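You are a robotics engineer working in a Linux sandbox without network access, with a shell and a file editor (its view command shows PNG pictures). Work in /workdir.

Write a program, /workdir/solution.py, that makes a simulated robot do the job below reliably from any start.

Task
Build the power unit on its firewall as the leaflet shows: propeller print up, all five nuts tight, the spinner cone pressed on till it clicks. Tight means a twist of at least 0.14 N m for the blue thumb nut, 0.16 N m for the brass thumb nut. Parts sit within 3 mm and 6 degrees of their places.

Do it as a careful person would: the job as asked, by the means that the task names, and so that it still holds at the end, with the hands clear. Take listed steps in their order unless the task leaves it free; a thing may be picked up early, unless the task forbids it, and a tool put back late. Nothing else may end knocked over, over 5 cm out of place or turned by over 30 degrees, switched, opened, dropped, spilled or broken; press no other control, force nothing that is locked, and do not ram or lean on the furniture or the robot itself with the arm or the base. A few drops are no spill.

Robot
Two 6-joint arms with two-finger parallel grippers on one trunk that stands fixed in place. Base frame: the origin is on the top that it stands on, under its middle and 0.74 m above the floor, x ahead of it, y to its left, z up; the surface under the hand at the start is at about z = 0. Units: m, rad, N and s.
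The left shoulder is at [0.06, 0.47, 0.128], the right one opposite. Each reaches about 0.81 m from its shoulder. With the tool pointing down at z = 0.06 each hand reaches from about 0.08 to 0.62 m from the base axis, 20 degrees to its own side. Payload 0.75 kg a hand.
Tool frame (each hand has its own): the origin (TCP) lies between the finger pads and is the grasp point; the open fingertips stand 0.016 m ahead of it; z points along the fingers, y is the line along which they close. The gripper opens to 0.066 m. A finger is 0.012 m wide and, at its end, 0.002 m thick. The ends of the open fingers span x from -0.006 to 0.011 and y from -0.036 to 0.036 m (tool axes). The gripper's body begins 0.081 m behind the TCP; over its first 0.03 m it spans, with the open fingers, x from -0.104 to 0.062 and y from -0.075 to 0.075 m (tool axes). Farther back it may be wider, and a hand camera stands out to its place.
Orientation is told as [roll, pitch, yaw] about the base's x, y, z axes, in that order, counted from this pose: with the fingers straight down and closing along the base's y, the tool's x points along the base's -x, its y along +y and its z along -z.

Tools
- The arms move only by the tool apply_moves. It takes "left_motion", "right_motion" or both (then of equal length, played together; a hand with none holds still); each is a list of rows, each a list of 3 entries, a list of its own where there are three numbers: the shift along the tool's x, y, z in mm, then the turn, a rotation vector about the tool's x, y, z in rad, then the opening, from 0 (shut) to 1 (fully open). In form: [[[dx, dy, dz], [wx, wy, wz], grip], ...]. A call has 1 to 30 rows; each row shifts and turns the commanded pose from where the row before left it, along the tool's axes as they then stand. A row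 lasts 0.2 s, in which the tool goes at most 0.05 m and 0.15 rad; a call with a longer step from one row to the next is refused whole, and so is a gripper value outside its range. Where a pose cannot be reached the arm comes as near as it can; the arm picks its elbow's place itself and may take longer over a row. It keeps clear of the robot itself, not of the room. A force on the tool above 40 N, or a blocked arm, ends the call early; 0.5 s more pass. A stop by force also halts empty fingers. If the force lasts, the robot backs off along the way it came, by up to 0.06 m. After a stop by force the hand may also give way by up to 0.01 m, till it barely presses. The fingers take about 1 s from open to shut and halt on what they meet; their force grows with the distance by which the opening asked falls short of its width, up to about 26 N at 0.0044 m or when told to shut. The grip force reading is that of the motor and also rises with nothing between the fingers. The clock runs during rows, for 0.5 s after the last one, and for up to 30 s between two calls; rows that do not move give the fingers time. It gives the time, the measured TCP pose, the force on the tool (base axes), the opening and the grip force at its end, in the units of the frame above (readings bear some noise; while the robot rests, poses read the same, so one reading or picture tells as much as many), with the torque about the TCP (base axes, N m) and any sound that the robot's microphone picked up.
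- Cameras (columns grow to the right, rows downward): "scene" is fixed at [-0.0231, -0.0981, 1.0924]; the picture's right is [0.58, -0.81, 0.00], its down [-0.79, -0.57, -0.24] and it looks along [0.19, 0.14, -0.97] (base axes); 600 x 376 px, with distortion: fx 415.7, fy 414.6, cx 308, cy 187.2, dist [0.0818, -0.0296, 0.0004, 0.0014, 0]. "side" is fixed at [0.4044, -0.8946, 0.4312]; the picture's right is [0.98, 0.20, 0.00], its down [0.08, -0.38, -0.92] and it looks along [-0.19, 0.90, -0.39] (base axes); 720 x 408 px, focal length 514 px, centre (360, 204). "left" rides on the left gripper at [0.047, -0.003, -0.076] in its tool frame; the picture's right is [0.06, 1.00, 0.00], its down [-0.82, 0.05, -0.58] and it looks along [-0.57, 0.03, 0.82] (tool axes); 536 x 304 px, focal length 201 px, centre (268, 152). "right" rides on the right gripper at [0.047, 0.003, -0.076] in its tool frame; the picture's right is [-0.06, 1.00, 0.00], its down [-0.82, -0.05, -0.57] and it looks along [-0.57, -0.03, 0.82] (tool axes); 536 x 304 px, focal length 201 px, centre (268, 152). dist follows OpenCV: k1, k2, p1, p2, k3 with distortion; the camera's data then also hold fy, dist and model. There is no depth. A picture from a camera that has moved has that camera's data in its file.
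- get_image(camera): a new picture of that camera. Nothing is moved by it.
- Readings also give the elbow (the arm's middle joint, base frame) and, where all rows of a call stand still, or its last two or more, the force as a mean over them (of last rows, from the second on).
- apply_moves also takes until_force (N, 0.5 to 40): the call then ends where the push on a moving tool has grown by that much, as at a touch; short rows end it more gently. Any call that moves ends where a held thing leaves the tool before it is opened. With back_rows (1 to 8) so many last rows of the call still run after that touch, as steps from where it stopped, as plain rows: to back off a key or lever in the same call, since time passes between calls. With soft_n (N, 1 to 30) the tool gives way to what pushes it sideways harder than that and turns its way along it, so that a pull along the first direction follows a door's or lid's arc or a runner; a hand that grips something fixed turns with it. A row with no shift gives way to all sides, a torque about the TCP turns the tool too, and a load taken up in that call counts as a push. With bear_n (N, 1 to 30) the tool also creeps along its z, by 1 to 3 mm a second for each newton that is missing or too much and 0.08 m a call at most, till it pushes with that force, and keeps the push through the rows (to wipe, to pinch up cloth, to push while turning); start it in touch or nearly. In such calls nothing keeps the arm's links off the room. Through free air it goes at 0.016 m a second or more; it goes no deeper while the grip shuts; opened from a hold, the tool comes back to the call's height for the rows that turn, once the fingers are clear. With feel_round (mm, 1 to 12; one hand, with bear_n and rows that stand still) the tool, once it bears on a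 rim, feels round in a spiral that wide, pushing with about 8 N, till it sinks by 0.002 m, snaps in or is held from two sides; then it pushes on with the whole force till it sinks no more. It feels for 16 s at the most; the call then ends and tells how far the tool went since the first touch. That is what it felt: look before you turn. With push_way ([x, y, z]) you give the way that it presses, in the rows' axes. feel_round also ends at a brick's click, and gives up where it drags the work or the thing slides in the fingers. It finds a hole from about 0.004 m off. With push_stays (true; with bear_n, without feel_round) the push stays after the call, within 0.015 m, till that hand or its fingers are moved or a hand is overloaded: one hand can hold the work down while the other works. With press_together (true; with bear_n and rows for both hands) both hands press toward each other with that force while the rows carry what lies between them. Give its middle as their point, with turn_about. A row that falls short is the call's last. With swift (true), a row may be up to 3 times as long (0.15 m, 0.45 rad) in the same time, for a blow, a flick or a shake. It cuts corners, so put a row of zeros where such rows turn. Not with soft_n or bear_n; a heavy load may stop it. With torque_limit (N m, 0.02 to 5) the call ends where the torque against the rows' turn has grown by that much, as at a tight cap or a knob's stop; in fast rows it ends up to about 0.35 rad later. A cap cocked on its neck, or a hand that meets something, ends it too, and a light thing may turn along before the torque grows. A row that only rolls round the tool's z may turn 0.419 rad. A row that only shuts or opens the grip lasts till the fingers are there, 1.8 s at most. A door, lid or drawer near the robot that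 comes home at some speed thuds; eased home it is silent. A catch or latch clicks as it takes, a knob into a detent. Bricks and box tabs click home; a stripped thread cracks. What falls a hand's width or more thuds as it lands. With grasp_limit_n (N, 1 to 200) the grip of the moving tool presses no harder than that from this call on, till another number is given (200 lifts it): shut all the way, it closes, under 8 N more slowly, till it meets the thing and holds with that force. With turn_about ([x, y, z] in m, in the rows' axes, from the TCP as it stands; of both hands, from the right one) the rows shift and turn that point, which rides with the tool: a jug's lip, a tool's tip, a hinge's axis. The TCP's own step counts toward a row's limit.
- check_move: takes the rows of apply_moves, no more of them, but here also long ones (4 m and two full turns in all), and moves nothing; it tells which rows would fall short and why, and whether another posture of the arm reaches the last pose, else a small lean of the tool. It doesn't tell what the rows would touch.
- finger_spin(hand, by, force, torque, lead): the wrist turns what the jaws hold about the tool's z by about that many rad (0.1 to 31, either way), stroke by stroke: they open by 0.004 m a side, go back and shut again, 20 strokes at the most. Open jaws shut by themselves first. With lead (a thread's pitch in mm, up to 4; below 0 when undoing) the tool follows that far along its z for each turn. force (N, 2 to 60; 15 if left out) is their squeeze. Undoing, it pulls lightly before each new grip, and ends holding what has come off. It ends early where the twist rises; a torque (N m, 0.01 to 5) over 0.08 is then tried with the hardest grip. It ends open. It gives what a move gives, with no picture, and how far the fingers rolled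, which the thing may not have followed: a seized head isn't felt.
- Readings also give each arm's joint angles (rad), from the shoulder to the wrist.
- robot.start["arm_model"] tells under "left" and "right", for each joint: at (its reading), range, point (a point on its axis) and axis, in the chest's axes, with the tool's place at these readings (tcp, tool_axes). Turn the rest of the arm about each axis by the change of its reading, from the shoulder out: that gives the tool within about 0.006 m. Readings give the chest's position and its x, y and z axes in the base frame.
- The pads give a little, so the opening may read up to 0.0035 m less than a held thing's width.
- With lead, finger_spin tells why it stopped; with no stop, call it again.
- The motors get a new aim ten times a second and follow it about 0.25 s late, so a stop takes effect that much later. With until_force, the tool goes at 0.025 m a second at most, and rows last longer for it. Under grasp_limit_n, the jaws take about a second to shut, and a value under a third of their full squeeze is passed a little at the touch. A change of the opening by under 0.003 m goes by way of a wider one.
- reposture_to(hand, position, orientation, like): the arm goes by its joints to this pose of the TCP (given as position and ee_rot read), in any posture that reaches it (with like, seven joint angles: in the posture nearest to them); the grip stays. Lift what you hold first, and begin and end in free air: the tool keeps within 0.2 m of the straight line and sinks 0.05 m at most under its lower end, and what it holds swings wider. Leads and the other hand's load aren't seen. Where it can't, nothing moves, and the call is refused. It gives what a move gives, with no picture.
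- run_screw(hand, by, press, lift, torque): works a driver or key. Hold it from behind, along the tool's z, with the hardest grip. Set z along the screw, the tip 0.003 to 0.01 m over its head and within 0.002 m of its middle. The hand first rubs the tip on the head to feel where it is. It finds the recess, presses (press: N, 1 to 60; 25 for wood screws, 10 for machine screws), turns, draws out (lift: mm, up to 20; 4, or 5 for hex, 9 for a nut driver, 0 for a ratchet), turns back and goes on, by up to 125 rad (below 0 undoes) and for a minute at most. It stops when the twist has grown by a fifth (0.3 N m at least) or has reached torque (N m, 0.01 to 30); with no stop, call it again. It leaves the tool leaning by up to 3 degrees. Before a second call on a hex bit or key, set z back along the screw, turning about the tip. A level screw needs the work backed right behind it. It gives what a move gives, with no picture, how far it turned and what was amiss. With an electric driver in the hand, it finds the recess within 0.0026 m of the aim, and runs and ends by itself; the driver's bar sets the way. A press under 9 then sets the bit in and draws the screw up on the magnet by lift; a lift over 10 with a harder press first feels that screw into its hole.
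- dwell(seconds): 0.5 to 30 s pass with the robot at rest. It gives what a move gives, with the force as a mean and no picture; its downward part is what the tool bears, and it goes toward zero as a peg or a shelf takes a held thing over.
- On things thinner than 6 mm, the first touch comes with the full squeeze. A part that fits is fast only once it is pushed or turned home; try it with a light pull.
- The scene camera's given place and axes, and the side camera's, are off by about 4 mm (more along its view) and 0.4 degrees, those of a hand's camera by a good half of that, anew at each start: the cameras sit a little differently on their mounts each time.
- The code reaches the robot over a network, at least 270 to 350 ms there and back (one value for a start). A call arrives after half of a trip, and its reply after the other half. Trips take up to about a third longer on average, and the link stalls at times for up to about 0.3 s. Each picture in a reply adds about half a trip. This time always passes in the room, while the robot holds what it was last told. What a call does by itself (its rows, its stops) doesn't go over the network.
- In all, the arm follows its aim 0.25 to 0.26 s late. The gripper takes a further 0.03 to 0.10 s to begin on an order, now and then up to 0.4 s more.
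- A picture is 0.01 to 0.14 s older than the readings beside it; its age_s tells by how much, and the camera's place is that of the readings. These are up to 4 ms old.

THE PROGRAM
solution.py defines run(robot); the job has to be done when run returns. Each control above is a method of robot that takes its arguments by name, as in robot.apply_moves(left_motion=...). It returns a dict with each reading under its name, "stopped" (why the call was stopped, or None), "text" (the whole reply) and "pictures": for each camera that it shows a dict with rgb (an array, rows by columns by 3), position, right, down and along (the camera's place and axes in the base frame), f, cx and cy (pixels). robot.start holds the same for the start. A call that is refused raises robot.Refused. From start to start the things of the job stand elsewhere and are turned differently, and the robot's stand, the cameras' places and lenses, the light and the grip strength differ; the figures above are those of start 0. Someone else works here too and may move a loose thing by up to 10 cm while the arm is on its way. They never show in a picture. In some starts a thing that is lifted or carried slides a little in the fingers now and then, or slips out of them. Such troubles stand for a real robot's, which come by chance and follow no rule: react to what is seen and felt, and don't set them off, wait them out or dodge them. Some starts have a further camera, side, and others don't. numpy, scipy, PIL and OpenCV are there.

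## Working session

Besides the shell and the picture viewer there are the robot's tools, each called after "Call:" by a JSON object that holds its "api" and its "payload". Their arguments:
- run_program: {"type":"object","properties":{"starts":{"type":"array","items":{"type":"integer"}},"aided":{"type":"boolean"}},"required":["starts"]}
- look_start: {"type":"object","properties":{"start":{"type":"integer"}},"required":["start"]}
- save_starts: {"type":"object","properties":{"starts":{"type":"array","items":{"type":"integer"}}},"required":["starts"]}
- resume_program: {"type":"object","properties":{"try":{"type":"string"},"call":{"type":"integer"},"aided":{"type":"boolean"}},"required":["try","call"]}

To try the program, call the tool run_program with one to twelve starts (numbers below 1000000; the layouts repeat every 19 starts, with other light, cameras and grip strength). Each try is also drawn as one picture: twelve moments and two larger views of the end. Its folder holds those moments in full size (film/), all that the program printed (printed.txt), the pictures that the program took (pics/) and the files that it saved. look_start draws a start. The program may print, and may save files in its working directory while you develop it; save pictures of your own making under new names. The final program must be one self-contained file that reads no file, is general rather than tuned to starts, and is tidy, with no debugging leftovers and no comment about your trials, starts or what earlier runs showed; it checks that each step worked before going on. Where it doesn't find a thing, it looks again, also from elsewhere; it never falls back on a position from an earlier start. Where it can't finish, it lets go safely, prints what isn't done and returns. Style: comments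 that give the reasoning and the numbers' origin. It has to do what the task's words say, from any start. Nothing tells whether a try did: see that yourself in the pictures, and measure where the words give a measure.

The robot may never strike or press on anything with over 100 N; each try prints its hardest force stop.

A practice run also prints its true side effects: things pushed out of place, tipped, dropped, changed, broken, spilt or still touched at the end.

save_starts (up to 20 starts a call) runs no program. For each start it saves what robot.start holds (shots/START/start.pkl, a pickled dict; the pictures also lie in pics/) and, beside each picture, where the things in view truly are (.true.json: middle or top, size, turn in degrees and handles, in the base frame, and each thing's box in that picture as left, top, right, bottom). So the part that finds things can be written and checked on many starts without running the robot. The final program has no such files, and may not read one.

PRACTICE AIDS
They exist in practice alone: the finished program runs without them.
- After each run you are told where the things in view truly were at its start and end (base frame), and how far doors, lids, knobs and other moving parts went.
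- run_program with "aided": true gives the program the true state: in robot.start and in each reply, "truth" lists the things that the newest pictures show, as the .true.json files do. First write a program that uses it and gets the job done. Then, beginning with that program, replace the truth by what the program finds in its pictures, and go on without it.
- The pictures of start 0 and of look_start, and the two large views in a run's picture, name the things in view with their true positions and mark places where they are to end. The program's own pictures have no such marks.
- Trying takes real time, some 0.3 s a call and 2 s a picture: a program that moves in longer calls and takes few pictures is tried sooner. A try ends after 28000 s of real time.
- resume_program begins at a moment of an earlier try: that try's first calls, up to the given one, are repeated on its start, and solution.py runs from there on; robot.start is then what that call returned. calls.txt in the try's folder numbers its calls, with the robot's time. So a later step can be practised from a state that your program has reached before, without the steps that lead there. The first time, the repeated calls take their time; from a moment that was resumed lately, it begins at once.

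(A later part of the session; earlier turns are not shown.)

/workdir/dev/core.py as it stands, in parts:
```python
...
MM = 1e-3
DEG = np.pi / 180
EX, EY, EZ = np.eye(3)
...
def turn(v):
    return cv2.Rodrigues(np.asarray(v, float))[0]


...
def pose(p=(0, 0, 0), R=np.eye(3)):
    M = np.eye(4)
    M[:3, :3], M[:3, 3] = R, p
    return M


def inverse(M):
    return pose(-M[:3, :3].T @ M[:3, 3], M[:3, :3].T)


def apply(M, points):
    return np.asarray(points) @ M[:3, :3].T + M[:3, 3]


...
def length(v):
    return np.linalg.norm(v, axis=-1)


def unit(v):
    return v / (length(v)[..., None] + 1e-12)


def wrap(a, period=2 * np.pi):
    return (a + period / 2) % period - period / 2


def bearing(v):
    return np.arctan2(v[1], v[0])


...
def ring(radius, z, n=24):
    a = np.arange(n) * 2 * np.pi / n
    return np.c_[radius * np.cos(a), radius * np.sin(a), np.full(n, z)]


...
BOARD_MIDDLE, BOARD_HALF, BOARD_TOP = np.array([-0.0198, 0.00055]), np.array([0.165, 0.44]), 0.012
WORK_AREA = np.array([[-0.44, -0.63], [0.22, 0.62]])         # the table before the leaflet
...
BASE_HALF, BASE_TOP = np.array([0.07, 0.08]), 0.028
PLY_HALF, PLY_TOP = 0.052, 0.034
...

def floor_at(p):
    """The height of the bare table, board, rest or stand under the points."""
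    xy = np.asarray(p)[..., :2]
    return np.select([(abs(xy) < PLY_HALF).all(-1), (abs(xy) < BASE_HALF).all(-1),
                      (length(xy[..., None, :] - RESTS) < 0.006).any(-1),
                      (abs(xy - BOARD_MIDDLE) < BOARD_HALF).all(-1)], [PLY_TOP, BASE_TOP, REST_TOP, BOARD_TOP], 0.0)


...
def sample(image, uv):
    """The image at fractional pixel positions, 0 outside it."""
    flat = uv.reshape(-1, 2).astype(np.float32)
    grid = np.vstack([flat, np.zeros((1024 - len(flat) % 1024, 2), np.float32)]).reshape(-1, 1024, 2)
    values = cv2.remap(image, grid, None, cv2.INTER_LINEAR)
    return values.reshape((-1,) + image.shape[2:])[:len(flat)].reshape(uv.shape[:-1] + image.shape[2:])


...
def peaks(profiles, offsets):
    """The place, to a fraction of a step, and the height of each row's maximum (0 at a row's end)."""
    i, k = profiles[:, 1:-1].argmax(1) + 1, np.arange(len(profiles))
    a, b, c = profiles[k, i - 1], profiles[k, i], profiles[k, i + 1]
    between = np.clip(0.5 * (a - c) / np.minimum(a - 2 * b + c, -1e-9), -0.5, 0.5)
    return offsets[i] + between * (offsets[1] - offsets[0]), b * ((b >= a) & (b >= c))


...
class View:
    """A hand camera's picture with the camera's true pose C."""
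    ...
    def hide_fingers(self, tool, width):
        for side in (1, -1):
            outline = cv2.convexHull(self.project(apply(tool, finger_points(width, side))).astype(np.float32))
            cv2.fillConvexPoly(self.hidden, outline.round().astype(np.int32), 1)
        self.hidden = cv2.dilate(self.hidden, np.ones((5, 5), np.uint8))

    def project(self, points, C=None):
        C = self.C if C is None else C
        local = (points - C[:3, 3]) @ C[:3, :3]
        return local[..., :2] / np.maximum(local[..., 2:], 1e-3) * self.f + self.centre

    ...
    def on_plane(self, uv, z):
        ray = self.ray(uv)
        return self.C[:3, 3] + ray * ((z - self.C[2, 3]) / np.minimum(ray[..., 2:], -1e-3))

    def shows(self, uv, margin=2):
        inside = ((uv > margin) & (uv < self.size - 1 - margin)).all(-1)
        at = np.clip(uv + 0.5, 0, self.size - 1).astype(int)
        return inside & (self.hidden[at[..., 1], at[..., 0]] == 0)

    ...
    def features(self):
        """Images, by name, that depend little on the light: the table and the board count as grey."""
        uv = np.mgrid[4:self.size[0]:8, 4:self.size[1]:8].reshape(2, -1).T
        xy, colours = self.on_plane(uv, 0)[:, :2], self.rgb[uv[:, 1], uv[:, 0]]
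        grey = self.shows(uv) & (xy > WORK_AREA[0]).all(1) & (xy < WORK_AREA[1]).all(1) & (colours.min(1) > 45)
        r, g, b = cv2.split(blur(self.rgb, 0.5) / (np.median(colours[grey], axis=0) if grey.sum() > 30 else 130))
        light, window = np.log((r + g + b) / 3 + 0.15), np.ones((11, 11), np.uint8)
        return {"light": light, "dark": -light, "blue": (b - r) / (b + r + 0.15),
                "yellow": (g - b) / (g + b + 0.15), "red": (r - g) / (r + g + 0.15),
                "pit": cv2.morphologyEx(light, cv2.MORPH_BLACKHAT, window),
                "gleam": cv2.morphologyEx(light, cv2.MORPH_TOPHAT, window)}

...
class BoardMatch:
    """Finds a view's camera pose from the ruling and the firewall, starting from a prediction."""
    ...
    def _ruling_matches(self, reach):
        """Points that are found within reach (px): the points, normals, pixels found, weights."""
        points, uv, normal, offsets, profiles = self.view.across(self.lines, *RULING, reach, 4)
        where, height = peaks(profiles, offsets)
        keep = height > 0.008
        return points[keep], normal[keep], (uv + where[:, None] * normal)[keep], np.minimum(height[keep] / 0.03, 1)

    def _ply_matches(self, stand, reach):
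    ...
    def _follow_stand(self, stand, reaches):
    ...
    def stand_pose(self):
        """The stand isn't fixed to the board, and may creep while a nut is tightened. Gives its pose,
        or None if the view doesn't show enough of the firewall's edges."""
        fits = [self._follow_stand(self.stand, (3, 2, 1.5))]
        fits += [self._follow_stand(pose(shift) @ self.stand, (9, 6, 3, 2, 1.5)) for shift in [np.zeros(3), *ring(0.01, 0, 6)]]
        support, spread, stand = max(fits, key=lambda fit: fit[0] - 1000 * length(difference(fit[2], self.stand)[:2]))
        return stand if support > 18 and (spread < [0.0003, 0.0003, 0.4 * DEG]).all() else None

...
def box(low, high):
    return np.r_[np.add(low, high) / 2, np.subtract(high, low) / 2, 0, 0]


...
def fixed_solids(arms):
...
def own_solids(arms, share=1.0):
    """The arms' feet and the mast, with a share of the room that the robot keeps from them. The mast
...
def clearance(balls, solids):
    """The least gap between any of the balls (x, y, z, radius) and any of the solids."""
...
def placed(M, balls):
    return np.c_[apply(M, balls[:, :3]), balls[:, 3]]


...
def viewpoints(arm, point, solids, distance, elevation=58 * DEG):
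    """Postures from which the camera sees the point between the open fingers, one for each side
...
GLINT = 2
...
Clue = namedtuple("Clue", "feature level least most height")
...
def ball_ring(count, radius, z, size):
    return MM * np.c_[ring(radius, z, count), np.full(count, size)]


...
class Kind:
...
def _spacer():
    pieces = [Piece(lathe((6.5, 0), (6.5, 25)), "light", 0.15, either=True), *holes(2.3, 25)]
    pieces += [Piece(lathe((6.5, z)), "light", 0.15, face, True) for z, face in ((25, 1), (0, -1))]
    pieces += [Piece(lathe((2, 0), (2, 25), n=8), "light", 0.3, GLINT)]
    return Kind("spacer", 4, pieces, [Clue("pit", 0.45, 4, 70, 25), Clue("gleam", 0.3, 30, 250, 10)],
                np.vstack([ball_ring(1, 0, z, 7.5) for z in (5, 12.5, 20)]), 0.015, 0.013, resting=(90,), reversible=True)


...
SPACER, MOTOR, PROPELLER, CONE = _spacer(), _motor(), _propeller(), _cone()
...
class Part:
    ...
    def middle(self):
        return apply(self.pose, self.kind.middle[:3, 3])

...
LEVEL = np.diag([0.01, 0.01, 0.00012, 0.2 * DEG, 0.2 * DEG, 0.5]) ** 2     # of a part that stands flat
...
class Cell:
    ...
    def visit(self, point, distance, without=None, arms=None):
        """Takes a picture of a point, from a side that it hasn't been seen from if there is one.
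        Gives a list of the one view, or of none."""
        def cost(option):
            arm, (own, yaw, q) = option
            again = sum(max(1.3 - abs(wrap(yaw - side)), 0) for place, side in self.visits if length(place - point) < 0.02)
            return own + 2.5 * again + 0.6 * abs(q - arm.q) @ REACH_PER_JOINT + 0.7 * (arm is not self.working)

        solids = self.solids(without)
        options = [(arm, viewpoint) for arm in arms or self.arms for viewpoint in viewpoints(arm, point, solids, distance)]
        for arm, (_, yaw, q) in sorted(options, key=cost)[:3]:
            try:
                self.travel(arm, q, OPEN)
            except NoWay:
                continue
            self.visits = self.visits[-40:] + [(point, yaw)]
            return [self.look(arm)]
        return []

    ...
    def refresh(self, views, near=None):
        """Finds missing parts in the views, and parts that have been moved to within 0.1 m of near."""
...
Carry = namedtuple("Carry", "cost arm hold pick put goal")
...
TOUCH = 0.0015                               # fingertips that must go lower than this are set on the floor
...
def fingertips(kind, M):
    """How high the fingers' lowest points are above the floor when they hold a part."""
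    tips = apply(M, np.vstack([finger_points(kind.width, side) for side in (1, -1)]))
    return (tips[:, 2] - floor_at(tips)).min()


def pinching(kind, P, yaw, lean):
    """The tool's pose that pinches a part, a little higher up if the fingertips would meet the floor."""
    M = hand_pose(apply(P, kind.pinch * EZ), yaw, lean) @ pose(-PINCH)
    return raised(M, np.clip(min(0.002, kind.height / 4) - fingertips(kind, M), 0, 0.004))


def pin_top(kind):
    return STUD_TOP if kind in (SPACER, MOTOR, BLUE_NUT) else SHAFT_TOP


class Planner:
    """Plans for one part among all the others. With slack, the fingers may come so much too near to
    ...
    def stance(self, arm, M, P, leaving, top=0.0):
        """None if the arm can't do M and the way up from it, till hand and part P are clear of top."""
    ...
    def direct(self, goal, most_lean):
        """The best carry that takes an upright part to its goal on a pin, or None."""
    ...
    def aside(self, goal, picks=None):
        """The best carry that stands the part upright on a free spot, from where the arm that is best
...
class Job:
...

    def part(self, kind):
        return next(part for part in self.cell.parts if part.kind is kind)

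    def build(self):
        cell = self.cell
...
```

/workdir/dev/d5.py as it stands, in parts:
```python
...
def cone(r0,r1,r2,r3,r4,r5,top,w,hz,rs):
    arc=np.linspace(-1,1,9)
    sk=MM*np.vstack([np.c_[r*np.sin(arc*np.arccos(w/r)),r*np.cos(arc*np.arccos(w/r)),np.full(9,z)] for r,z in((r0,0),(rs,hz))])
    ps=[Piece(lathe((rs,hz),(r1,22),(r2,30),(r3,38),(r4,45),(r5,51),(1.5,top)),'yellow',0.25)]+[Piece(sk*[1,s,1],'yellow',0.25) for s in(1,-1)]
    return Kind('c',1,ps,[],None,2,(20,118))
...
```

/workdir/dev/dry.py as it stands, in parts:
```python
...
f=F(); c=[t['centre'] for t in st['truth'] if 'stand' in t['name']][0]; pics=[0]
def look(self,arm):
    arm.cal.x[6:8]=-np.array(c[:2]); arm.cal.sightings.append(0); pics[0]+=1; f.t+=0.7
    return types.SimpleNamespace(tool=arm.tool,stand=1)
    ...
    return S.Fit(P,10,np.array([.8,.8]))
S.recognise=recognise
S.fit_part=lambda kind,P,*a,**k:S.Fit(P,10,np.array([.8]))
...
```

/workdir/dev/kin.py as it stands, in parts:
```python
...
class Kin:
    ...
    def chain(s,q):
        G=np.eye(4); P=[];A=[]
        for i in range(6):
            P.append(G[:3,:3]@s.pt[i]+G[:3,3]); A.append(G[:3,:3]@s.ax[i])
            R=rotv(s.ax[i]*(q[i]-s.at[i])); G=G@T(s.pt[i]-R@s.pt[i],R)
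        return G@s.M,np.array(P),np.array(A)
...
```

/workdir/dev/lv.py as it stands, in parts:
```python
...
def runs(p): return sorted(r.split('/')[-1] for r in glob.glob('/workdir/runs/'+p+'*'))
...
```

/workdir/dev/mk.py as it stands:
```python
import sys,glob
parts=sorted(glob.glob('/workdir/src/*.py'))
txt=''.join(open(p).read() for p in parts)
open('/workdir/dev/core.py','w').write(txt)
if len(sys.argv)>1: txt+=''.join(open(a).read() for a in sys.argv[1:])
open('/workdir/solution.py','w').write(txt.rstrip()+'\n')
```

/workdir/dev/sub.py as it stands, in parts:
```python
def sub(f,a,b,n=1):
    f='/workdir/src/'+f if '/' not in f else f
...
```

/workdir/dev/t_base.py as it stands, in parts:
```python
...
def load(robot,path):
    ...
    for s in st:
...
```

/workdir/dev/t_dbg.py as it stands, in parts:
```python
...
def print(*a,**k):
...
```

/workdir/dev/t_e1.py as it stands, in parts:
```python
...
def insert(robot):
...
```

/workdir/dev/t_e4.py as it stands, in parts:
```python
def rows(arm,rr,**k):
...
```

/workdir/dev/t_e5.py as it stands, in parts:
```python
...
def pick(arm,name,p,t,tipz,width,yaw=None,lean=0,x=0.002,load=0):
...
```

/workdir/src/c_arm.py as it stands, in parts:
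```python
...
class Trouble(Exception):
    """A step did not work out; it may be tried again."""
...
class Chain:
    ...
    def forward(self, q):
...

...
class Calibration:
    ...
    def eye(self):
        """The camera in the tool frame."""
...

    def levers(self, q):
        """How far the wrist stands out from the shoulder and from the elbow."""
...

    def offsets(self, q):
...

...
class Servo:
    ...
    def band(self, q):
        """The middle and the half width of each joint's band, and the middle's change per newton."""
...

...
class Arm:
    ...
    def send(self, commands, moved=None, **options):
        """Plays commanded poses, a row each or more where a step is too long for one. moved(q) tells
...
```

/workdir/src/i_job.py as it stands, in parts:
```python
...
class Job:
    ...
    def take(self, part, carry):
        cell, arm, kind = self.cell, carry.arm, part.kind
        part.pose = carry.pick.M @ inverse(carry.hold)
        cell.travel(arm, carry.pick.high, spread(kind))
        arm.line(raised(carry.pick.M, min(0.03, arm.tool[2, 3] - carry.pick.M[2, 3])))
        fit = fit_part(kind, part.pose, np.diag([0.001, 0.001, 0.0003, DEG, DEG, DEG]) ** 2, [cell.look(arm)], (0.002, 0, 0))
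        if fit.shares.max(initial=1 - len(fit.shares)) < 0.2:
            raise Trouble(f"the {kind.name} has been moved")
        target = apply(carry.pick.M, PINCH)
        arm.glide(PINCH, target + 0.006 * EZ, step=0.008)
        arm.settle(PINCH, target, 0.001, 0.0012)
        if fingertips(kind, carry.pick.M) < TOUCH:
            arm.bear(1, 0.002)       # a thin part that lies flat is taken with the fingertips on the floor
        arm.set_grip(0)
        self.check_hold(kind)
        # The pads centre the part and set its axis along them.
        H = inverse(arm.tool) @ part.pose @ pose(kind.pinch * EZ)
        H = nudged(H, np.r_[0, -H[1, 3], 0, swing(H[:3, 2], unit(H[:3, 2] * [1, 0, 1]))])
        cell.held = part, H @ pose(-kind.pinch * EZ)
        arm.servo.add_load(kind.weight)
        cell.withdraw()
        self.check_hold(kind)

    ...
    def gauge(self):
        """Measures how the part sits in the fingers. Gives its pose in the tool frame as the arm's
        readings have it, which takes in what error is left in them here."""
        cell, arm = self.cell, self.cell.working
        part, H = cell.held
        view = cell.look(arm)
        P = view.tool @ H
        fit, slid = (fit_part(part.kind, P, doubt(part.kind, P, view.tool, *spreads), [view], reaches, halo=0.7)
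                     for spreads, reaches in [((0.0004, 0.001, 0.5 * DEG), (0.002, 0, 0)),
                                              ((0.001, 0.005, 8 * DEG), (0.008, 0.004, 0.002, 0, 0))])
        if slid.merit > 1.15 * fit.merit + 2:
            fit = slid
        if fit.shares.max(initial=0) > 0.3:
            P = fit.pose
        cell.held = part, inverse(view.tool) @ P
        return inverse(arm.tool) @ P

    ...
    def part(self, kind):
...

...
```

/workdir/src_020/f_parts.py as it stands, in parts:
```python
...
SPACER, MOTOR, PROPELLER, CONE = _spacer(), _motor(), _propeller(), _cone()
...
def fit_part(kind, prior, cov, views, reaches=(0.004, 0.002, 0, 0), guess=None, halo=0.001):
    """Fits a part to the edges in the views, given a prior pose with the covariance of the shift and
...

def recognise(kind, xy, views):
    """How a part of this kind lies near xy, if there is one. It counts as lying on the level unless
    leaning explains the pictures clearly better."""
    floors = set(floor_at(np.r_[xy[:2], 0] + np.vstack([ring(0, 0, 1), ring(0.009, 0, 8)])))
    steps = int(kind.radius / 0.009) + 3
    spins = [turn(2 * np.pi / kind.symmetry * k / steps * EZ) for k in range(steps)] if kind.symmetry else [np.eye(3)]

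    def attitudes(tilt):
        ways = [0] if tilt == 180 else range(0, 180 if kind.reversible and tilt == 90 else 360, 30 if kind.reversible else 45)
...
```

```bash
cd /workdir && grep -n "fit take\|PRINT\|plan \|inspected" runs/018_start98/out.txt | sed -n '/propeller\|yaw/,$p' | tail -32 | cut -c1-150
python3 - <<'E'
import sys; sys.path.insert(0,'dev')
from sub import sub
sub('f_parts.py','''def recognise(kind, xy, views):''','''def print_shows(P, view):
    """Whether the word on the propeller's hub is on top. It runs along the blades, 7 mm to one side of
    the hole, and dims the wood by 0.1 to 0.3 (log of the light); bare wood varies by 0.03."""
    x, y = np.meshgrid(np.arange(-4, 4.1, 0.5), np.arange(4.6, 10.1, 0.45))
    grids = np.array([np.dstack([x, side * y, np.full(x.shape, 11)]) for side in (1, -1)])
    across = sample(view.features["light"], view.project(apply(P, MM * grids))).mean(2)
    return (np.minimum(across[:, :-6], across[:, 6:]) - across[:, 3:-3]).max() > 0.05


def recognise(kind, xy, views):''')
sub('i_job.py','''        fit = fit_part(kind, part.pose, np.diag([0.001, 0.001, 0.0003, DEG, DEG, DEG]) ** 2, [cell.look(arm)], (0.002, 0, 0))
        if fit.shares.max(initial=1 - len(fit.shares)) < 0.2:
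            raise Trouble(f"the {kind.name} has been moved")
''','''        view = cell.look(arm)
        fit = fit_part(kind, part.pose, np.diag([0.001, 0.001, 0.0003, DEG, DEG, DEG]) ** 2, [view], (0.002, 0, 0))
        if len(fit.shares) and fit.shares[0] < 0.2:
            raise Trouble(f"the {kind.name} is not where it was seen")
        # No carry turns the propeller over, so the side that is up now will be up on the shaft.
        if kind is PROPELLER and not print_shows(fit.pose, view):
            raise Trouble("the propeller's print does not show on top")
''')
E
python3 dev/mk.py; sed -i 's/^S.recognise=recognise/S.recognise=recognise; S.print_shows=lambda *a:True/' dev/dry.py
cat > dev/m5.py <<'E'
from lv import *
for r in runs('020')+runs('018_start98'):
    st,L=pickle.load(open('runs/'+r+'/log.pkl','rb'))
    fs=[l[2] for l in L if l[0]=='fit' and l[2]['kind']=='propeller' and l[1]=='take']
    V={}
    for n,k,o in L:
        if n=='view' and any(o['n'] in f['n'] for f in fs):
            o['pic']['rgb']=cv2.imdecode(o['pic']['png'],1); v=View(o['pic'],o['C']); v.hide_fingers(o['tool'],o['opening']); V[o['n']]=v
    print(r,[(bool(print_shows(f['pose'],V[f['n'][0]])),f['shares'].round(2).tolist()) for f in fs])
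E
timeout 300 python3 dev/m5.py
```

```text
608:638 1204 34   plan direct right cost 0.3 lean 0/0 goal [0.0, 0.0, 103.0] tilt 0 q [1.05, 0.68, 0.74, 0.01, 1.7, -0.08]
609:641 1212 34      fit take [0.98] merit 41 d [0.3, -0.1, -0.0] [-0.0, -0.0, -0.0]
630:660 1251 35   inspected at [70.5, -260.0, 27.5] tilt 0.0 yaw 96.3 ERR [0.5, -0.0, -0.5] true tilt 0 dyaw 0.3
631:660 1251 35   plan ASIDE right cost 0.2 lean 0/nan goal [-275.0, -175.0, 0.0] tilt 0 q [1.6, -0.17, 2.12, 0.01, 1.16, -0.05]
632:663 1258 36      fit take [0.88] merit 63 d [-0.1, 0.3, 0.1] [-0.2, -0.3, -0.0]
649:678 1289 37   inspected at [-272.7, -175.3, 5.4] tilt 0.1 yaw 89.7 ERR [0.3, 0.7, -0.6] true tilt 0 dyaw -0.3
650:678 1289 37   plan ASIDE right cost 0.2 lean 0/0 goal [-275.0, -175.0, 0.0] tilt 0 q [1.6, -0.17, 2.12, 0.01, 1.16, -0.05]
652:681 1297 37      fit take [0.84] merit 59 d [0.0, 0.2, -0.1] [-0.2, 0.1, 0.1]
670:696 1327 38   inspected at [-274.8, -175.1, 5.5] tilt 0.1 yaw 90.1 ERR [0.2, -0.1, -0.5] true tilt 0 dyaw 0.1
671:696 1327 38   plan ASIDE right cost 0.2 lean 0/0 goal [-275.0, -175.0, 0.0] tilt 0 q [1.6, -0.17, 2.12, 0.01, 1.16, -0.05]
673:700 1340 39      fit take [0.84] merit 58 d [-0.4, 0.2, -0.1] [-0.4, 0.1, 0.0]
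699:715 1372 40   inspected at [-275.6, -174.5, 5.5] tilt 0.1 yaw 90.1 ERR [-0.6, 0.5, -0.5] true tilt 0 dyaw 0.1
700:715 1372 40   plan ASIDE right cost 0.2 lean 0/0 goal [-275.0, -175.0, 0.0] tilt 0 q [1.6, -0.17, 2.12, 0.01, 1.16, -0.05]
701:718 1380 40      fit take [0.01] merit 0 d [0.0, -0.0, -0.0] [-0.0, 0.0, -0.0]
702:718 1380 40 PRINT the propeller has been moved; trying again
734:729 1405 44   inspected at [-332.9, -214.4, 5.5] tilt 0.0 yaw 90.6 ERR [0.1, -0.4, -0.5] true tilt 0 dyaw 0.6
735:729 1405 44   plan ASIDE right cost 0.4 lean 0/0 goal [-300.0, -175.0, 0.0] tilt 0 q [1.7, -0.16, 2.12, 0.01, 1.16, -0.49]
737:732 1412 44      fit take [0.85] merit 60 d [-0.7, 0.6, -0.1] [-0.4, -0.0, 0.0]
754:747 1443 45   inspected at [-301.3, -174.1, 5.4] tilt 0.0 yaw 120.2 ERR [0.7, -0.1, -0.6] true tilt 0 dyaw 0.2
755:747 1443 46   plan ASIDE right cost 0.3 lean 0/0 goal [-300.0, -175.0, 0.0] tilt 0 q [1.7, -0.16, 2.12, 0.01, 1.16, -0.49]
757:750 1452 46      fit take [0.83] merit 58 d [-0.4, -0.0, -0.1] [-0.3, -0.0, -0.1]
775:767 1492 47   inspected at [-300.2, -176.4, 5.4] tilt 0.0 yaw 119.9 ERR [0.8, -0.4, -0.6] true tilt 0 dyaw -0.1
776:767 1492 48   plan ASIDE right cost 0.3 lean 0/0 goal [-300.0, -175.0, 0.0] tilt 0 q [1.7, -0.17, 2.12, 0.01, 1.16, -0.49]
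778:771 1505 48      fit take [0.82] merit 57 d [-0.1, -0.1, -0.1] [-0.4, -0.1, 0.2]
797:787 1535 50   inspected at [-301.9, -173.1, 5.4] tilt 0.0 yaw 119.9 ERR [0.1, -0.1, -0.6] true tilt 0 dyaw -0.1
798:787 1535 50   plan ASIDE right cost 0.3 lean 0/0 goal [-300.0, -175.0, 0.0] tilt 0 q [1.7, -0.17, 2.12, 0.01, 1.16, -0.49]
800:790 1544 50      fit take [0.83] merit 58 d [-0.1, -0.1, -0.1] [-0.3, -0.0, 0.1]
817:806 1579 52   inspected at [-301.7, -174.8, 5.5] tilt 0.0 yaw 120.0 ERR [0.3, 0.2, -0.5] true tilt 0 dyaw -0.0
818:806 1579 52   plan ASIDE right cost 0.3 lean 0/0 goal [-300.0, -175.0, 0.0] tilt 0 q [1.7, -0.17, 2.12, 0.01, 1.16, -0.49]
820:809 1588 52      fit take [0.82] merit 57 d [0.3, 0.1, -0.1] [-0.3, -0.1, 0.1]
831:821 1609 52 PRINT Stopped: the propeller could not be put on.
832:822 1614 52 PRINT Not done: propeller, washer, brass nut, cone.
020_start115 [(True, [0.87]), (True, [0.83])]
020_start117 [(True, [0.85])]
020_start119 [(True, [0.85])]
020_start120 [(True, [0.88])]
020_start121 [(True, [0.85]), (True, [0.83])]
020_start123 [(True, [0.88])]
020_start124 [(True, [0.82])]
020_start128 [(True, [0.9])]
020_start129 [(True, [0.85]), (True, [0.83])]
020_start130 [(True, [0.89])]
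020_start134 []
020_start140 [(True, [0.87]), (True, [0.85])]
018_start98 [(True, [0.88]), (True, [0.84]), (True, [0.84]), (False, [0.01]), (True, [0.85]), (True, [0.83]), (True, [0.82]), (True, [0.83]), (True, [0.82])]
```

```bash
cd /workdir && python3 - <<'E'
s=open('src/a_geom.py').read()
doc='''"""Builds the power unit on its firewall, in the leaflet's order: four spacers, the motor, four blue
nuts, the backplate, the propeller, the washer, the brass nut and the spinner cone.

The arms' readings are millimetres and degrees off, which is more than the parts' play. So all is
measured with the hand cameras against the board's ruling and the firewall, and each picture also
refines a model of the arm. A part is looked at just before it is taken, measured again in the fingers,
felt on to its pin and then looked at there. One that lies on its side or out of reach is first set
upright on a free spot. Nuts are turned till the wrist reads their twist; the cone is pressed till it
is heard to click. A step that fails is tried again from a fresh look.
"""
'''
if not s.startswith('"""'): open('src/a_geom.py','w').write(doc+s)
E
python3 dev/mk.py; python3 - <<'E'
import ast,re,collections
s=open('/workdir/solution.py').read(); t=ast.parse(s)
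words=collections.Counter(re.findall(r'[A-Za-z_]\w*',s))
for n in ast.walk(t):
    if isinstance(n,(ast.FunctionDef,ast.ClassDef)) and words[n.name]<2: print('unused',n.name)
    if isinstance(n,ast.Name) and isinstance(n.ctx,ast.Store) and words[n.id]<2: print('unused var',n.id,n.lineno)
    if isinstance(n,ast.Attribute) and isinstance(n.ctx,ast.Store) and words[n.attr]<2: print('unused attr',n.attr,n.lineno)
    if isinstance(n,ast.FunctionDef):
        used={m.id for m in ast.walk(n) if isinstance(m,ast.Name) and isinstance(m.ctx,ast.Load)}
        for a in n.args.args:
            if a.arg not in used and a.arg!='self': print('unused arg',n.name,a.arg)
        for m in ast.walk(n):
            if isinstance(m,ast.Name) and isinstance(m.ctx,ast.Store) and m.id not in used and m.id!='_': print('unused local',n.name,m.id)
print(max(map(len,s.split('\n'))),len(s.split('\n')))
print([ (i+1,len(l)) for i,l in enumerate(s.split('\n')) if len(l)>125])
E
grep -n -i "start [0-9]\|trial\|layout\|run 0\|earlier\|debug" solution.py; for L in 10 13 5; do timeout 200 python3 dev/dry.py $L | tail -2; done
```

```text
unused __post_init__
136 2086
[(562, 131), (722, 132), (734, 126), (785, 127), (832, 128), (960, 126), (1108, 128), (1154, 133), (1158, 129), (1159, 130), (1204, 127), (1224, 126), (1228, 136), (1430, 132), (1584, 130), (1625, 128), (1659, 129)]
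The power unit is built.
10 time 1439 calls 620 pics 116 cpu 28 ['space 332', 'motor 372', 'blue  1032', 'backp 1075', 'prope 1119', 'washe 1159', 'brass 1327', 'cone 1434']
The power unit is built.
13 time 1527 calls 660 pics 128 cpu 26 ['space 318', 'motor 362', 'blue  1040', 'backp 1080', 'prope 1209', 'washe 1254', 'brass 1421', 'cone 1523']
The power unit is built.
5 time 1445 calls 635 pics 121 cpu 36 ['space 406', 'motor 464', 'blue  1069', 'backp 1110', 'prope 1154', 'washe 1195', 'brass 1353', 'cone 1441']
```

```bash
cd /workdir && awk 'length>120 {print FILENAME": "FNR": "$0}' src/*.py
```

```text
src/c_arm.py: 188:         half = (self.DRAG + np.r_[0, self.DRAG_PER_METRE * levers[1], 0, 0, 0, 0]) * (1 + np.r_[0, self.x[9:11], 0, 0, 0])
src/c_arm.py: 402:         return self.send([self.servo.command @ pose(R=turn(angle * (i + 1) / rows * EZ)) for i in range(rows)], **options)
src/c_arm.py: 407:         self.send([self.chain.forward(start + self.servo.band(start)[0])], lambda q: np.sign(q - start) * (abs(q - start) > 0.004))
src/d_view.py: 144:             points, normal, uv, weight = map(np.concatenate, zip(self._ruling_matches(reach), self._ply_matches(self.stand, reach)))
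src/d_view.py: 156:         return support - min(off @ firmness @ off, 100) / 2, support, weight.sum(), C, information, slope + information @ step
src/d_view.py: 207:         fits += [self._follow_stand(pose(shift) @ self.stand, (9, 6, 3, 2, 1.5)) for shift in [np.zeros(3), *ring(0.01, 0, 6)]]
src/e_room.py: 26:     solids = [box((-1, -1, -0.1), (1, 1, 0)), box((*(BOARD_MIDDLE - BOARD_HALF), 0), (*(BOARD_MIDDLE + BOARD_HALF), BOARD_TOP)),
src/e_room.py: 27:               box((*-BASE_HALF, 0), (*BASE_HALF, BASE_TOP)), box((-PLY_HALF, -PLY_HALF, 0), (PLY_HALF, PLY_HALF, PLY_TOP))]
src/e_room.py: 154:                 blocked = clearance(np.c_[point + np.outer(np.arange(0.03, 0.2, 0.015), sight), np.zeros(12)], solids) < 0.004
src/f_parts.py: 58:                 np.vstack([ball_ring(1, 0, z, 7.5) for z in (5, 12.5, 20)]), 0.015, 0.013, resting=(90,), reversible=True)
src/f_parts.py: 143:         if abs(P[2, 2]) < 0.5 if piece.face == GLINT else piece.face * (unit(eye - piece.points[0])[2] - 0.3 * piece.face) >= 0:
src/f_parts.py: 189:                 error, height = peaks((abs(steps) if piece.either else steps) / (1 + (offsets[2:-2] / span) ** 2 / 4), offsets[2:-2])
src/f_parts.py: 193:                 slope = np.c_[normals, -(normals * local[:, :2]).sum(1) / local[:, 2]] * view.f / local[:, 2:] @ view.C[:3, :3].T
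src/f_parts.py: 194:                 rows.append(np.c_[slope, np.cross(world - M[:3, 3], slope), swells, error, strength ** 2, np.full(len(uv), span)])
src/f_parts.py: 239:     return np.minimum(np.median(along[5:-5] - np.maximum(along[:-10], along[10:]), axis=1), along[5:-5].mean(1) - beyond).max()
src/f_parts.py: 259:         ways = [0] if tilt == 180 else range(0, 180 if kind.reversible and tilt == 90 else 360, 30 if kind.reversible else 45)
src/f_parts.py: 263:         return LEVEL + np.outer(*[np.r_[0, 0, 0, 0.5 * R[:, 2]]] * 2) + np.diag([0, 0, 0.0004, DEG, DEG, 0]) ** 2 * (abs(R[2, 2]) < 0.9)
src/f_parts.py: 306:             places += list(points[keep & (points[:, :2] > WORK_AREA[0]).all(1) & (points[:, :2] < WORK_AREA[1]).all(1), :2])
src/f_parts.py: 314:     chances = sum(view.shows(view.project(groups[:, :3])) & (length(groups[:, :3] - view.C[:3, 3]) < 0.42) for view in views)
src/g_cell.py: 109:             again = sum(max(1.3 - abs(wrap(yaw - side)), 0) for place, side in self.visits if length(place - point) < 0.02)
src/g_cell.py: 113:         options = [(arm, viewpoint) for arm in arms or self.arms for viewpoint in viewpoints(arm, point, solids, distance)]
src/g_cell.py: 132:         places = [(0.06, 0.44), (0.06, 0.26), (0.06, 0.08), (-0.12, 0.08), (-0.3, 0.08), (-0.3, 0.26), (-0.12, 0.26), (-0.12, 0.44)]
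src/h_plan.py: 56:         if clearance(balls + [0, 0, 0.002 * (fingertips(self.kind, M) < TOUCH), 0], self.solids) < -0.001 - self.slack / 3:
src/h_plan.py: 83:                 puts = [(yaw, self.stance(arm, pinching(kind, goal, bearing(goal[:3, 0]) + yaw, lean), goal, True, pin_top(kind)))
src/h_plan.py: 91:                             best = Carry(cost, arm, inverse(P) @ pick.M, pick, put, goal @ pose(R=turn((other - yaw) * EZ)))
src/h_plan.py: 124:                     places.append((15 * awkward + 40 * max(0.045 - gap, 0) + length(xy - self.part.middle[:2]), *xy, floors[0]))
src/h_plan.py: 158:         tolerance = 0.55 * np.arctan2(length(kind.points[kind.points[:, 2] < 0.001, :2]).max(), max(kind.pinch, kind.radius / 2))
src/h_plan.py: 180:                     if total < (best.cost if best else np.inf) and clearance(placed(P, kind.balls), self.standing) > 0.008:
src/i_job.py: 347:         yaw = {PROPELLER: np.pi / 2, CONE: bearing(self.part(PROPELLER).pose[:3, 0]) if kind is CONE else 0}.get(kind, 0)
```

```bash
cd /workdir && cp dev/core.py dev/core_old.py && python3 - <<'E'
import sys; sys.path.insert(0,'dev')
from sub import sub
sub('c_arm.py','''        half = (self.DRAG + np.r_[0, self.DRAG_PER_METRE * levers[1], 0, 0, 0, 0]) * (1 + np.r_[0, self.x[9:11], 0, 0, 0])
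''','''        usual = self.DRAG + np.r_[0, self.DRAG_PER_METRE * levers[1], 0, 0, 0, 0]
        half = usual * (1 + np.r_[0, self.x[9:11], 0, 0, 0])
''')
sub('c_arm.py','''        return self.send([self.servo.command @ pose(R=turn(angle * (i + 1) / rows * EZ)) for i in range(rows)], **options)
''','''        commands = [self.servo.command @ pose(R=turn(angle * (i + 1) / rows * EZ)) for i in range(rows)]
        return self.send(commands, **options)
''')
sub('c_arm.py','''        self.send([self.chain.forward(start + self.servo.band(start)[0])], lambda q: np.sign(q - start) * (abs(q - start) > 0.004))
''','''        self.send([self.chain.forward(start + self.servo.band(start)[0])],
                  lambda q: np.sign(q - start) * (abs(q - start) > 0.004))
''')
sub('d_view.py','''            points, normal, uv, weight = map(np.concatenate, zip(self._ruling_matches(reach), self._ply_matches(self.stand, reach)))
''','''            matches = self._ruling_matches(reach), self._ply_matches(self.stand, reach)
            points, normal, uv, weight = map(np.concatenate, zip(*matches))
''')
sub('d_view.py','''        return support - min(off @ firmness @ off, 100) / 2, support, weight.sum(), C, information, slope + information @ step
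''','''        score = support - min(off @ firmness @ off, 100) / 2
        return score, support, weight.sum(), C, information, slope + information @ step
''')
sub('d_view.py','''        fits += [self._follow_stand(pose(shift) @ self.stand, (9, 6, 3, 2, 1.5)) for shift in [np.zeros(3), *ring(0.01, 0, 6)]]
''','''        fits += [self._follow_stand(pose(shift) @ self.stand, (9, 6, 3, 2, 1.5))
                 for shift in [np.zeros(3), *ring(0.01, 0, 6)]]
''')
sub('e_room.py','''    solids = [box((-1, -1, -0.1), (1, 1, 0)), box((*(BOARD_MIDDLE - BOARD_HALF), 0), (*(BOARD_MIDDLE + BOARD_HALF), BOARD_TOP)),
              box((*-BASE_HALF, 0), (*BASE_HALF, BASE_TOP)), box((-PLY_HALF, -PLY_HALF, 0), (PLY_HALF, PLY_HALF, PLY_TOP))]
''','''    solids = [box((-1, -1, -0.1), (1, 1, 0)),
              box((*(BOARD_MIDDLE - BOARD_HALF), 0), (*(BOARD_MIDDLE + BOARD_HALF), BOARD_TOP)),
              box((*-BASE_HALF, 0), (*BASE_HALF, BASE_TOP)),
              box((-PLY_HALF, -PLY_HALF, 0), (PLY_HALF, PLY_HALF, PLY_TOP))]
''')
sub('e_room.py','''                blocked = clearance(np.c_[point + np.outer(np.arange(0.03, 0.2, 0.015), sight), np.zeros(12)], solids) < 0.004
''','''                line = point + np.outer(np.arange(0.03, 0.2, 0.015), sight)
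                blocked = clearance(np.c_[line, np.zeros(len(line))], solids) < 0.004
''')
sub('f_parts.py','''    return Kind("spacer", 4, pieces, [Clue("pit", 0.45, 4, 70, 25), Clue("gleam", 0.3, 30, 250, 10)],
                np.vstack([ball_ring(1, 0, z, 7.5) for z in (5, 12.5, 20)]), 0.015, 0.013, resting=(90,), reversible=True)
''','''    balls = [ball_ring(1, 0, z, 7.5) for z in (5, 12.5, 20)]
    return Kind("spacer", 4, pieces, [Clue("pit", 0.45, 4, 70, 25), Clue("gleam", 0.3, 30, 250, 10)],
                np.vstack(balls), 0.015, 0.013, resting=(90,), reversible=True)
''')
sub('f_parts.py','''        if abs(P[2, 2]) < 0.5 if piece.face == GLINT else piece.face * (unit(eye - piece.points[0])[2] - 0.3 * piece.face) >= 0:
''','''        faces_camera = piece.face * (unit(eye - piece.points[0])[2] - 0.3 * piece.face) >= 0
        if abs(P[2, 2]) < 0.5 if piece.face == GLINT else faces_camera:
''')
sub('f_parts.py','''                error, height = peaks((abs(steps) if piece.either else steps) / (1 + (offsets[2:-2] / span) ** 2 / 4), offsets[2:-2])
''','''                steps = (abs(steps) if piece.either else steps) / (1 + (offsets[2:-2] / span) ** 2 / 4)
                error, height = peaks(steps, offsets[2:-2])
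''')
sub('f_parts.py','''                slope = np.c_[normals, -(normals * local[:, :2]).sum(1) / local[:, 2]] * view.f / local[:, 2:] @ view.C[:3, :3].T
                rows.append(np.c_[slope, np.cross(world - M[:3, 3], slope), swells, error, strength ** 2, np.full(len(uv), span)])
''','''                slope = np.c_[normals, -(normals * local[:, :2]).sum(1) / local[:, 2]] * view.f / local[:, 2:]
                slope = slope @ view.C[:3, :3].T       # pixels across the edge per metre of shift
                rows.append(np.c_[slope, np.cross(world - M[:3, 3], slope), swells,
                                  error, strength ** 2, np.full(len(uv), span)])
''')
sub('f_parts.py','''    return np.minimum(np.median(along[5:-5] - np.maximum(along[:-10], along[10:]), axis=1), along[5:-5].mean(1) - beyond).max()
''','''    over_sides = np.median(along[5:-5] - np.maximum(along[:-10], along[10:]), axis=1)
    return np.minimum(over_sides, along[5:-5].mean(1) - beyond).max()
''')
sub('f_parts.py','''        ways = [0] if tilt == 180 else range(0, 180 if kind.reversible and tilt == 90 else 360, 30 if kind.reversible else 45)
''','''        circle = 180 if kind.reversible and tilt == 90 else 360
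        ways = [0] if tilt == 180 else range(0, circle, 30 if kind.reversible else 45)
''')
sub('f_parts.py','''        return LEVEL + np.outer(*[np.r_[0, 0, 0, 0.5 * R[:, 2]]] * 2) + np.diag([0, 0, 0.0004, DEG, DEG, 0]) ** 2 * (abs(R[2, 2]) < 0.9)
''','''        spin, on_its_side = np.r_[0, 0, 0, 0.5 * R[:, 2]], abs(R[2, 2]) < 0.9
        return LEVEL + np.outer(spin, spin) + np.diag([0, 0, 0.0004, DEG, DEG, 0]) ** 2 * on_its_side
''')
sub('f_parts.py','''            places += list(points[keep & (points[:, :2] > WORK_AREA[0]).all(1) & (points[:, :2] < WORK_AREA[1]).all(1), :2])
''','''            places += list(points[keep & in_work_area(points), :2])
''')
sub('d_view.py','''        xy, colours = self.on_plane(uv, 0)[:, :2], self.rgb[uv[:, 1], uv[:, 0]]
        grey = self.shows(uv) & (xy > WORK_AREA[0]).all(1) & (xy < WORK_AREA[1]).all(1) & (colours.min(1) > 45)
''','''        colours = self.rgb[uv[:, 1], uv[:, 0]]
        grey = self.shows(uv) & in_work_area(self.on_plane(uv, 0)) & (colours.min(1) > 45)
''')
sub('b_dims.py','''def floor_at(p):''','''def in_work_area(points):
    return ((points[:, :2] > WORK_AREA[0]) & (points[:, :2] < WORK_AREA[1])).all(1)


def floor_at(p):''')
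sub('f_parts.py','''    chances = sum(view.shows(view.project(groups[:, :3])) & (length(groups[:, :3] - view.C[:3, 3]) < 0.42) for view in views)
''','''    chances = sum(view.shows(view.project(groups[:, :3])) & (length(groups[:, :3] - view.C[:3, 3]) < 0.42)
                  for view in views)
''')
sub('g_cell.py','''            again = sum(max(1.3 - abs(wrap(yaw - side)), 0) for place, side in self.visits if length(place - point) < 0.02)
''','''            again = sum(max(1.3 - abs(wrap(yaw - side)), 0) for side in sides)
''')
sub('g_cell.py','''        solids = self.solids(without)
        options = [(arm, viewpoint) for arm in arms or self.arms for viewpoint in viewpoints(arm, point, solids, distance)]
''','''        sides = [side for place, side in self.visits if length(place - point) < 0.02]
        solids = self.solids(without)
        options = [(arm, option) for arm in arms or self.arms for option in viewpoints(arm, point, solids, distance)]
''')
sub('g_cell.py','''        places = [(0.06, 0.44), (0.06, 0.26), (0.06, 0.08), (-0.12, 0.08), (-0.3, 0.08), (-0.3, 0.26), (-0.12, 0.26), (-0.12, 0.44)]
''','''        places = [(0.06, 0.44), (0.06, 0.26), (0.06, 0.08), (-0.12, 0.08),
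                  (-0.3, 0.08), (-0.3, 0.26), (-0.12, 0.26), (-0.12, 0.44)]
''')
sub('h_plan.py','''        if clearance(balls + [0, 0, 0.002 * (fingertips(self.kind, M) < TOUCH), 0], self.solids) < -0.001 - self.slack / 3:
''','''        touching = fingertips(self.kind, M) < TOUCH
        if clearance(balls + [0, 0, 0.002 * touching, 0], self.solids) < -0.001 - self.slack / 3:
''')
sub('h_plan.py','''                puts = [(yaw, self.stance(arm, pinching(kind, goal, bearing(goal[:3, 0]) + yaw, lean), goal, True, pin_top(kind)))
                        for yaw in yaws]
                puts = [(yaw, put) for yaw, put in puts if put]
''','''                ends = [(yaw, pinching(kind, goal, bearing(goal[:3, 0]) + yaw, lean)) for yaw in yaws]
                puts = [(yaw, put) for yaw, M in ends if (put := self.stance(arm, M, goal, True, pin_top(kind)))]
''')
sub('h_plan.py','''                            best = Carry(cost, arm, inverse(P) @ pick.M, pick, put, goal @ pose(R=turn((other - yaw) * EZ)))
''','''                            turned = goal @ pose(R=turn((other - yaw) * EZ))
                            best = Carry(cost, arm, inverse(P) @ pick.M, pick, put, turned)
''')
sub('h_plan.py','''                    places.append((15 * awkward + 40 * max(0.045 - gap, 0) + length(xy - self.part.middle[:2]), *xy, floors[0]))
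''','''                    cost = 15 * awkward + 40 * max(0.045 - gap, 0) + length(xy - self.part.middle[:2])
                    places.append((cost, *xy, floors[0]))
''')
sub('h_plan.py','''        tolerance = 0.55 * np.arctan2(length(kind.points[kind.points[:, 2] < 0.001, :2]).max(), max(kind.pinch, kind.radius / 2))
''','''        foot = length(kind.points[kind.points[:, 2] < 0.001, :2]).max()
        tolerance = 0.55 * np.arctan2(foot, max(kind.pinch, kind.radius / 2))
''')
sub('h_plan.py','''                    if total < (best.cost if best else np.inf) and clearance(placed(P, kind.balls), self.standing) > 0.008:
''','''                    better = total < (best.cost if best else np.inf)
                    if better and clearance(placed(P, kind.balls), self.standing) > 0.008:
''')
sub('i_job.py','''        yaw = {PROPELLER: np.pi / 2, CONE: bearing(self.part(PROPELLER).pose[:3, 0]) if kind is CONE else 0}.get(kind, 0)
''','''        yaw = np.pi / 2 if kind is PROPELLER else 0
        if kind is CONE:
            yaw = bearing(next(part for part in cell.parts if part.kind is PROPELLER).pose[:3, 0])
''')
sub('i_job.py','''    def part(self, kind):
        return next(part for part in self.cell.parts if part.kind is kind)

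''','')
E
python3 dev/mk.py; awk 'length>120 {print FILENAME": "FNR": "$0}' src/*.py
cat > dev/m6.py <<'E'
import sys; sys.path.insert(0,'/workdir/dev')
import core as N, core_old as O, pickle, numpy as np, cv2
st,LOG=pickle.load(open('runs/020_start119/log.pkl','rb'))
res=[]
for S in (N,O):
    V=[]
    for n,k,o in LOG:
        if n=='view' and len(V)<28:
            pic=dict(o['pic']); pic['rgb']=cv2.imdecode(pic['png'],1); v=S.View(pic,o['C']); v.hide_fingers(o['tool'],o['opening']); V.append(v)
    class R: start=st
    c=S.Cell(R); s=[t for t in st['truth'] if 'stand' in t['name']][0]['centre']
    for a in c.arms: a.cal.x[6:8]=-np.array(s[:2])
    c.fixed=S.fixed_solids(c.arms)
    for a in c.arms: a.keep_out=S.own_solids(c.arms)
    c.refresh(V[4:])
    m=S.BoardMatch(V[8],np.eye(4)); f=m.fit(V[8].C,np.diag([1e-6]*3+[1e-5]*3)); sp=m.stand_pose()
    out=[p.pose for p in c.parts if p.pose is not None]+[f[0]]+([sp] if sp is not None else [])
    for p in c.parts:
        if p.pose is not None and p.kind.name in('cone','spacer'):
            pl=S.Planner(c,p); g=S.pose([0.0372,0.0372,0.034]); 
            for k in (pl.direct(g,0.5),pl.aside(g)):
                if k: out+=[k.goal,k.hold]
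    res.append(np.array(out))
print(res[0].shape,res[1].shape,abs(res[0]-res[1]).max())
E
timeout 400 python3 dev/m6.py;  for L in 10 13; do timeout 200 python3 dev/dry.py $L | tail -2; done
```

```text
(26, 4, 4) (26, 4, 4) 0.0
The power unit is built.
10 time 1439 calls 620 pics 116 cpu 31 ['space 332', 'motor 372', 'blue  1032', 'backp 1075', 'prope 1119', 'washe 1159', 'brass 1327', 'cone 1434']
The power unit is built.
13 time 1527 calls 660 pics 128 cpu 26 ['space 318', 'motor 362', 'blue  1040', 'backp 1080', 'prope 1209', 'washe 1254', 'brass 1421', 'cone 1523']
```

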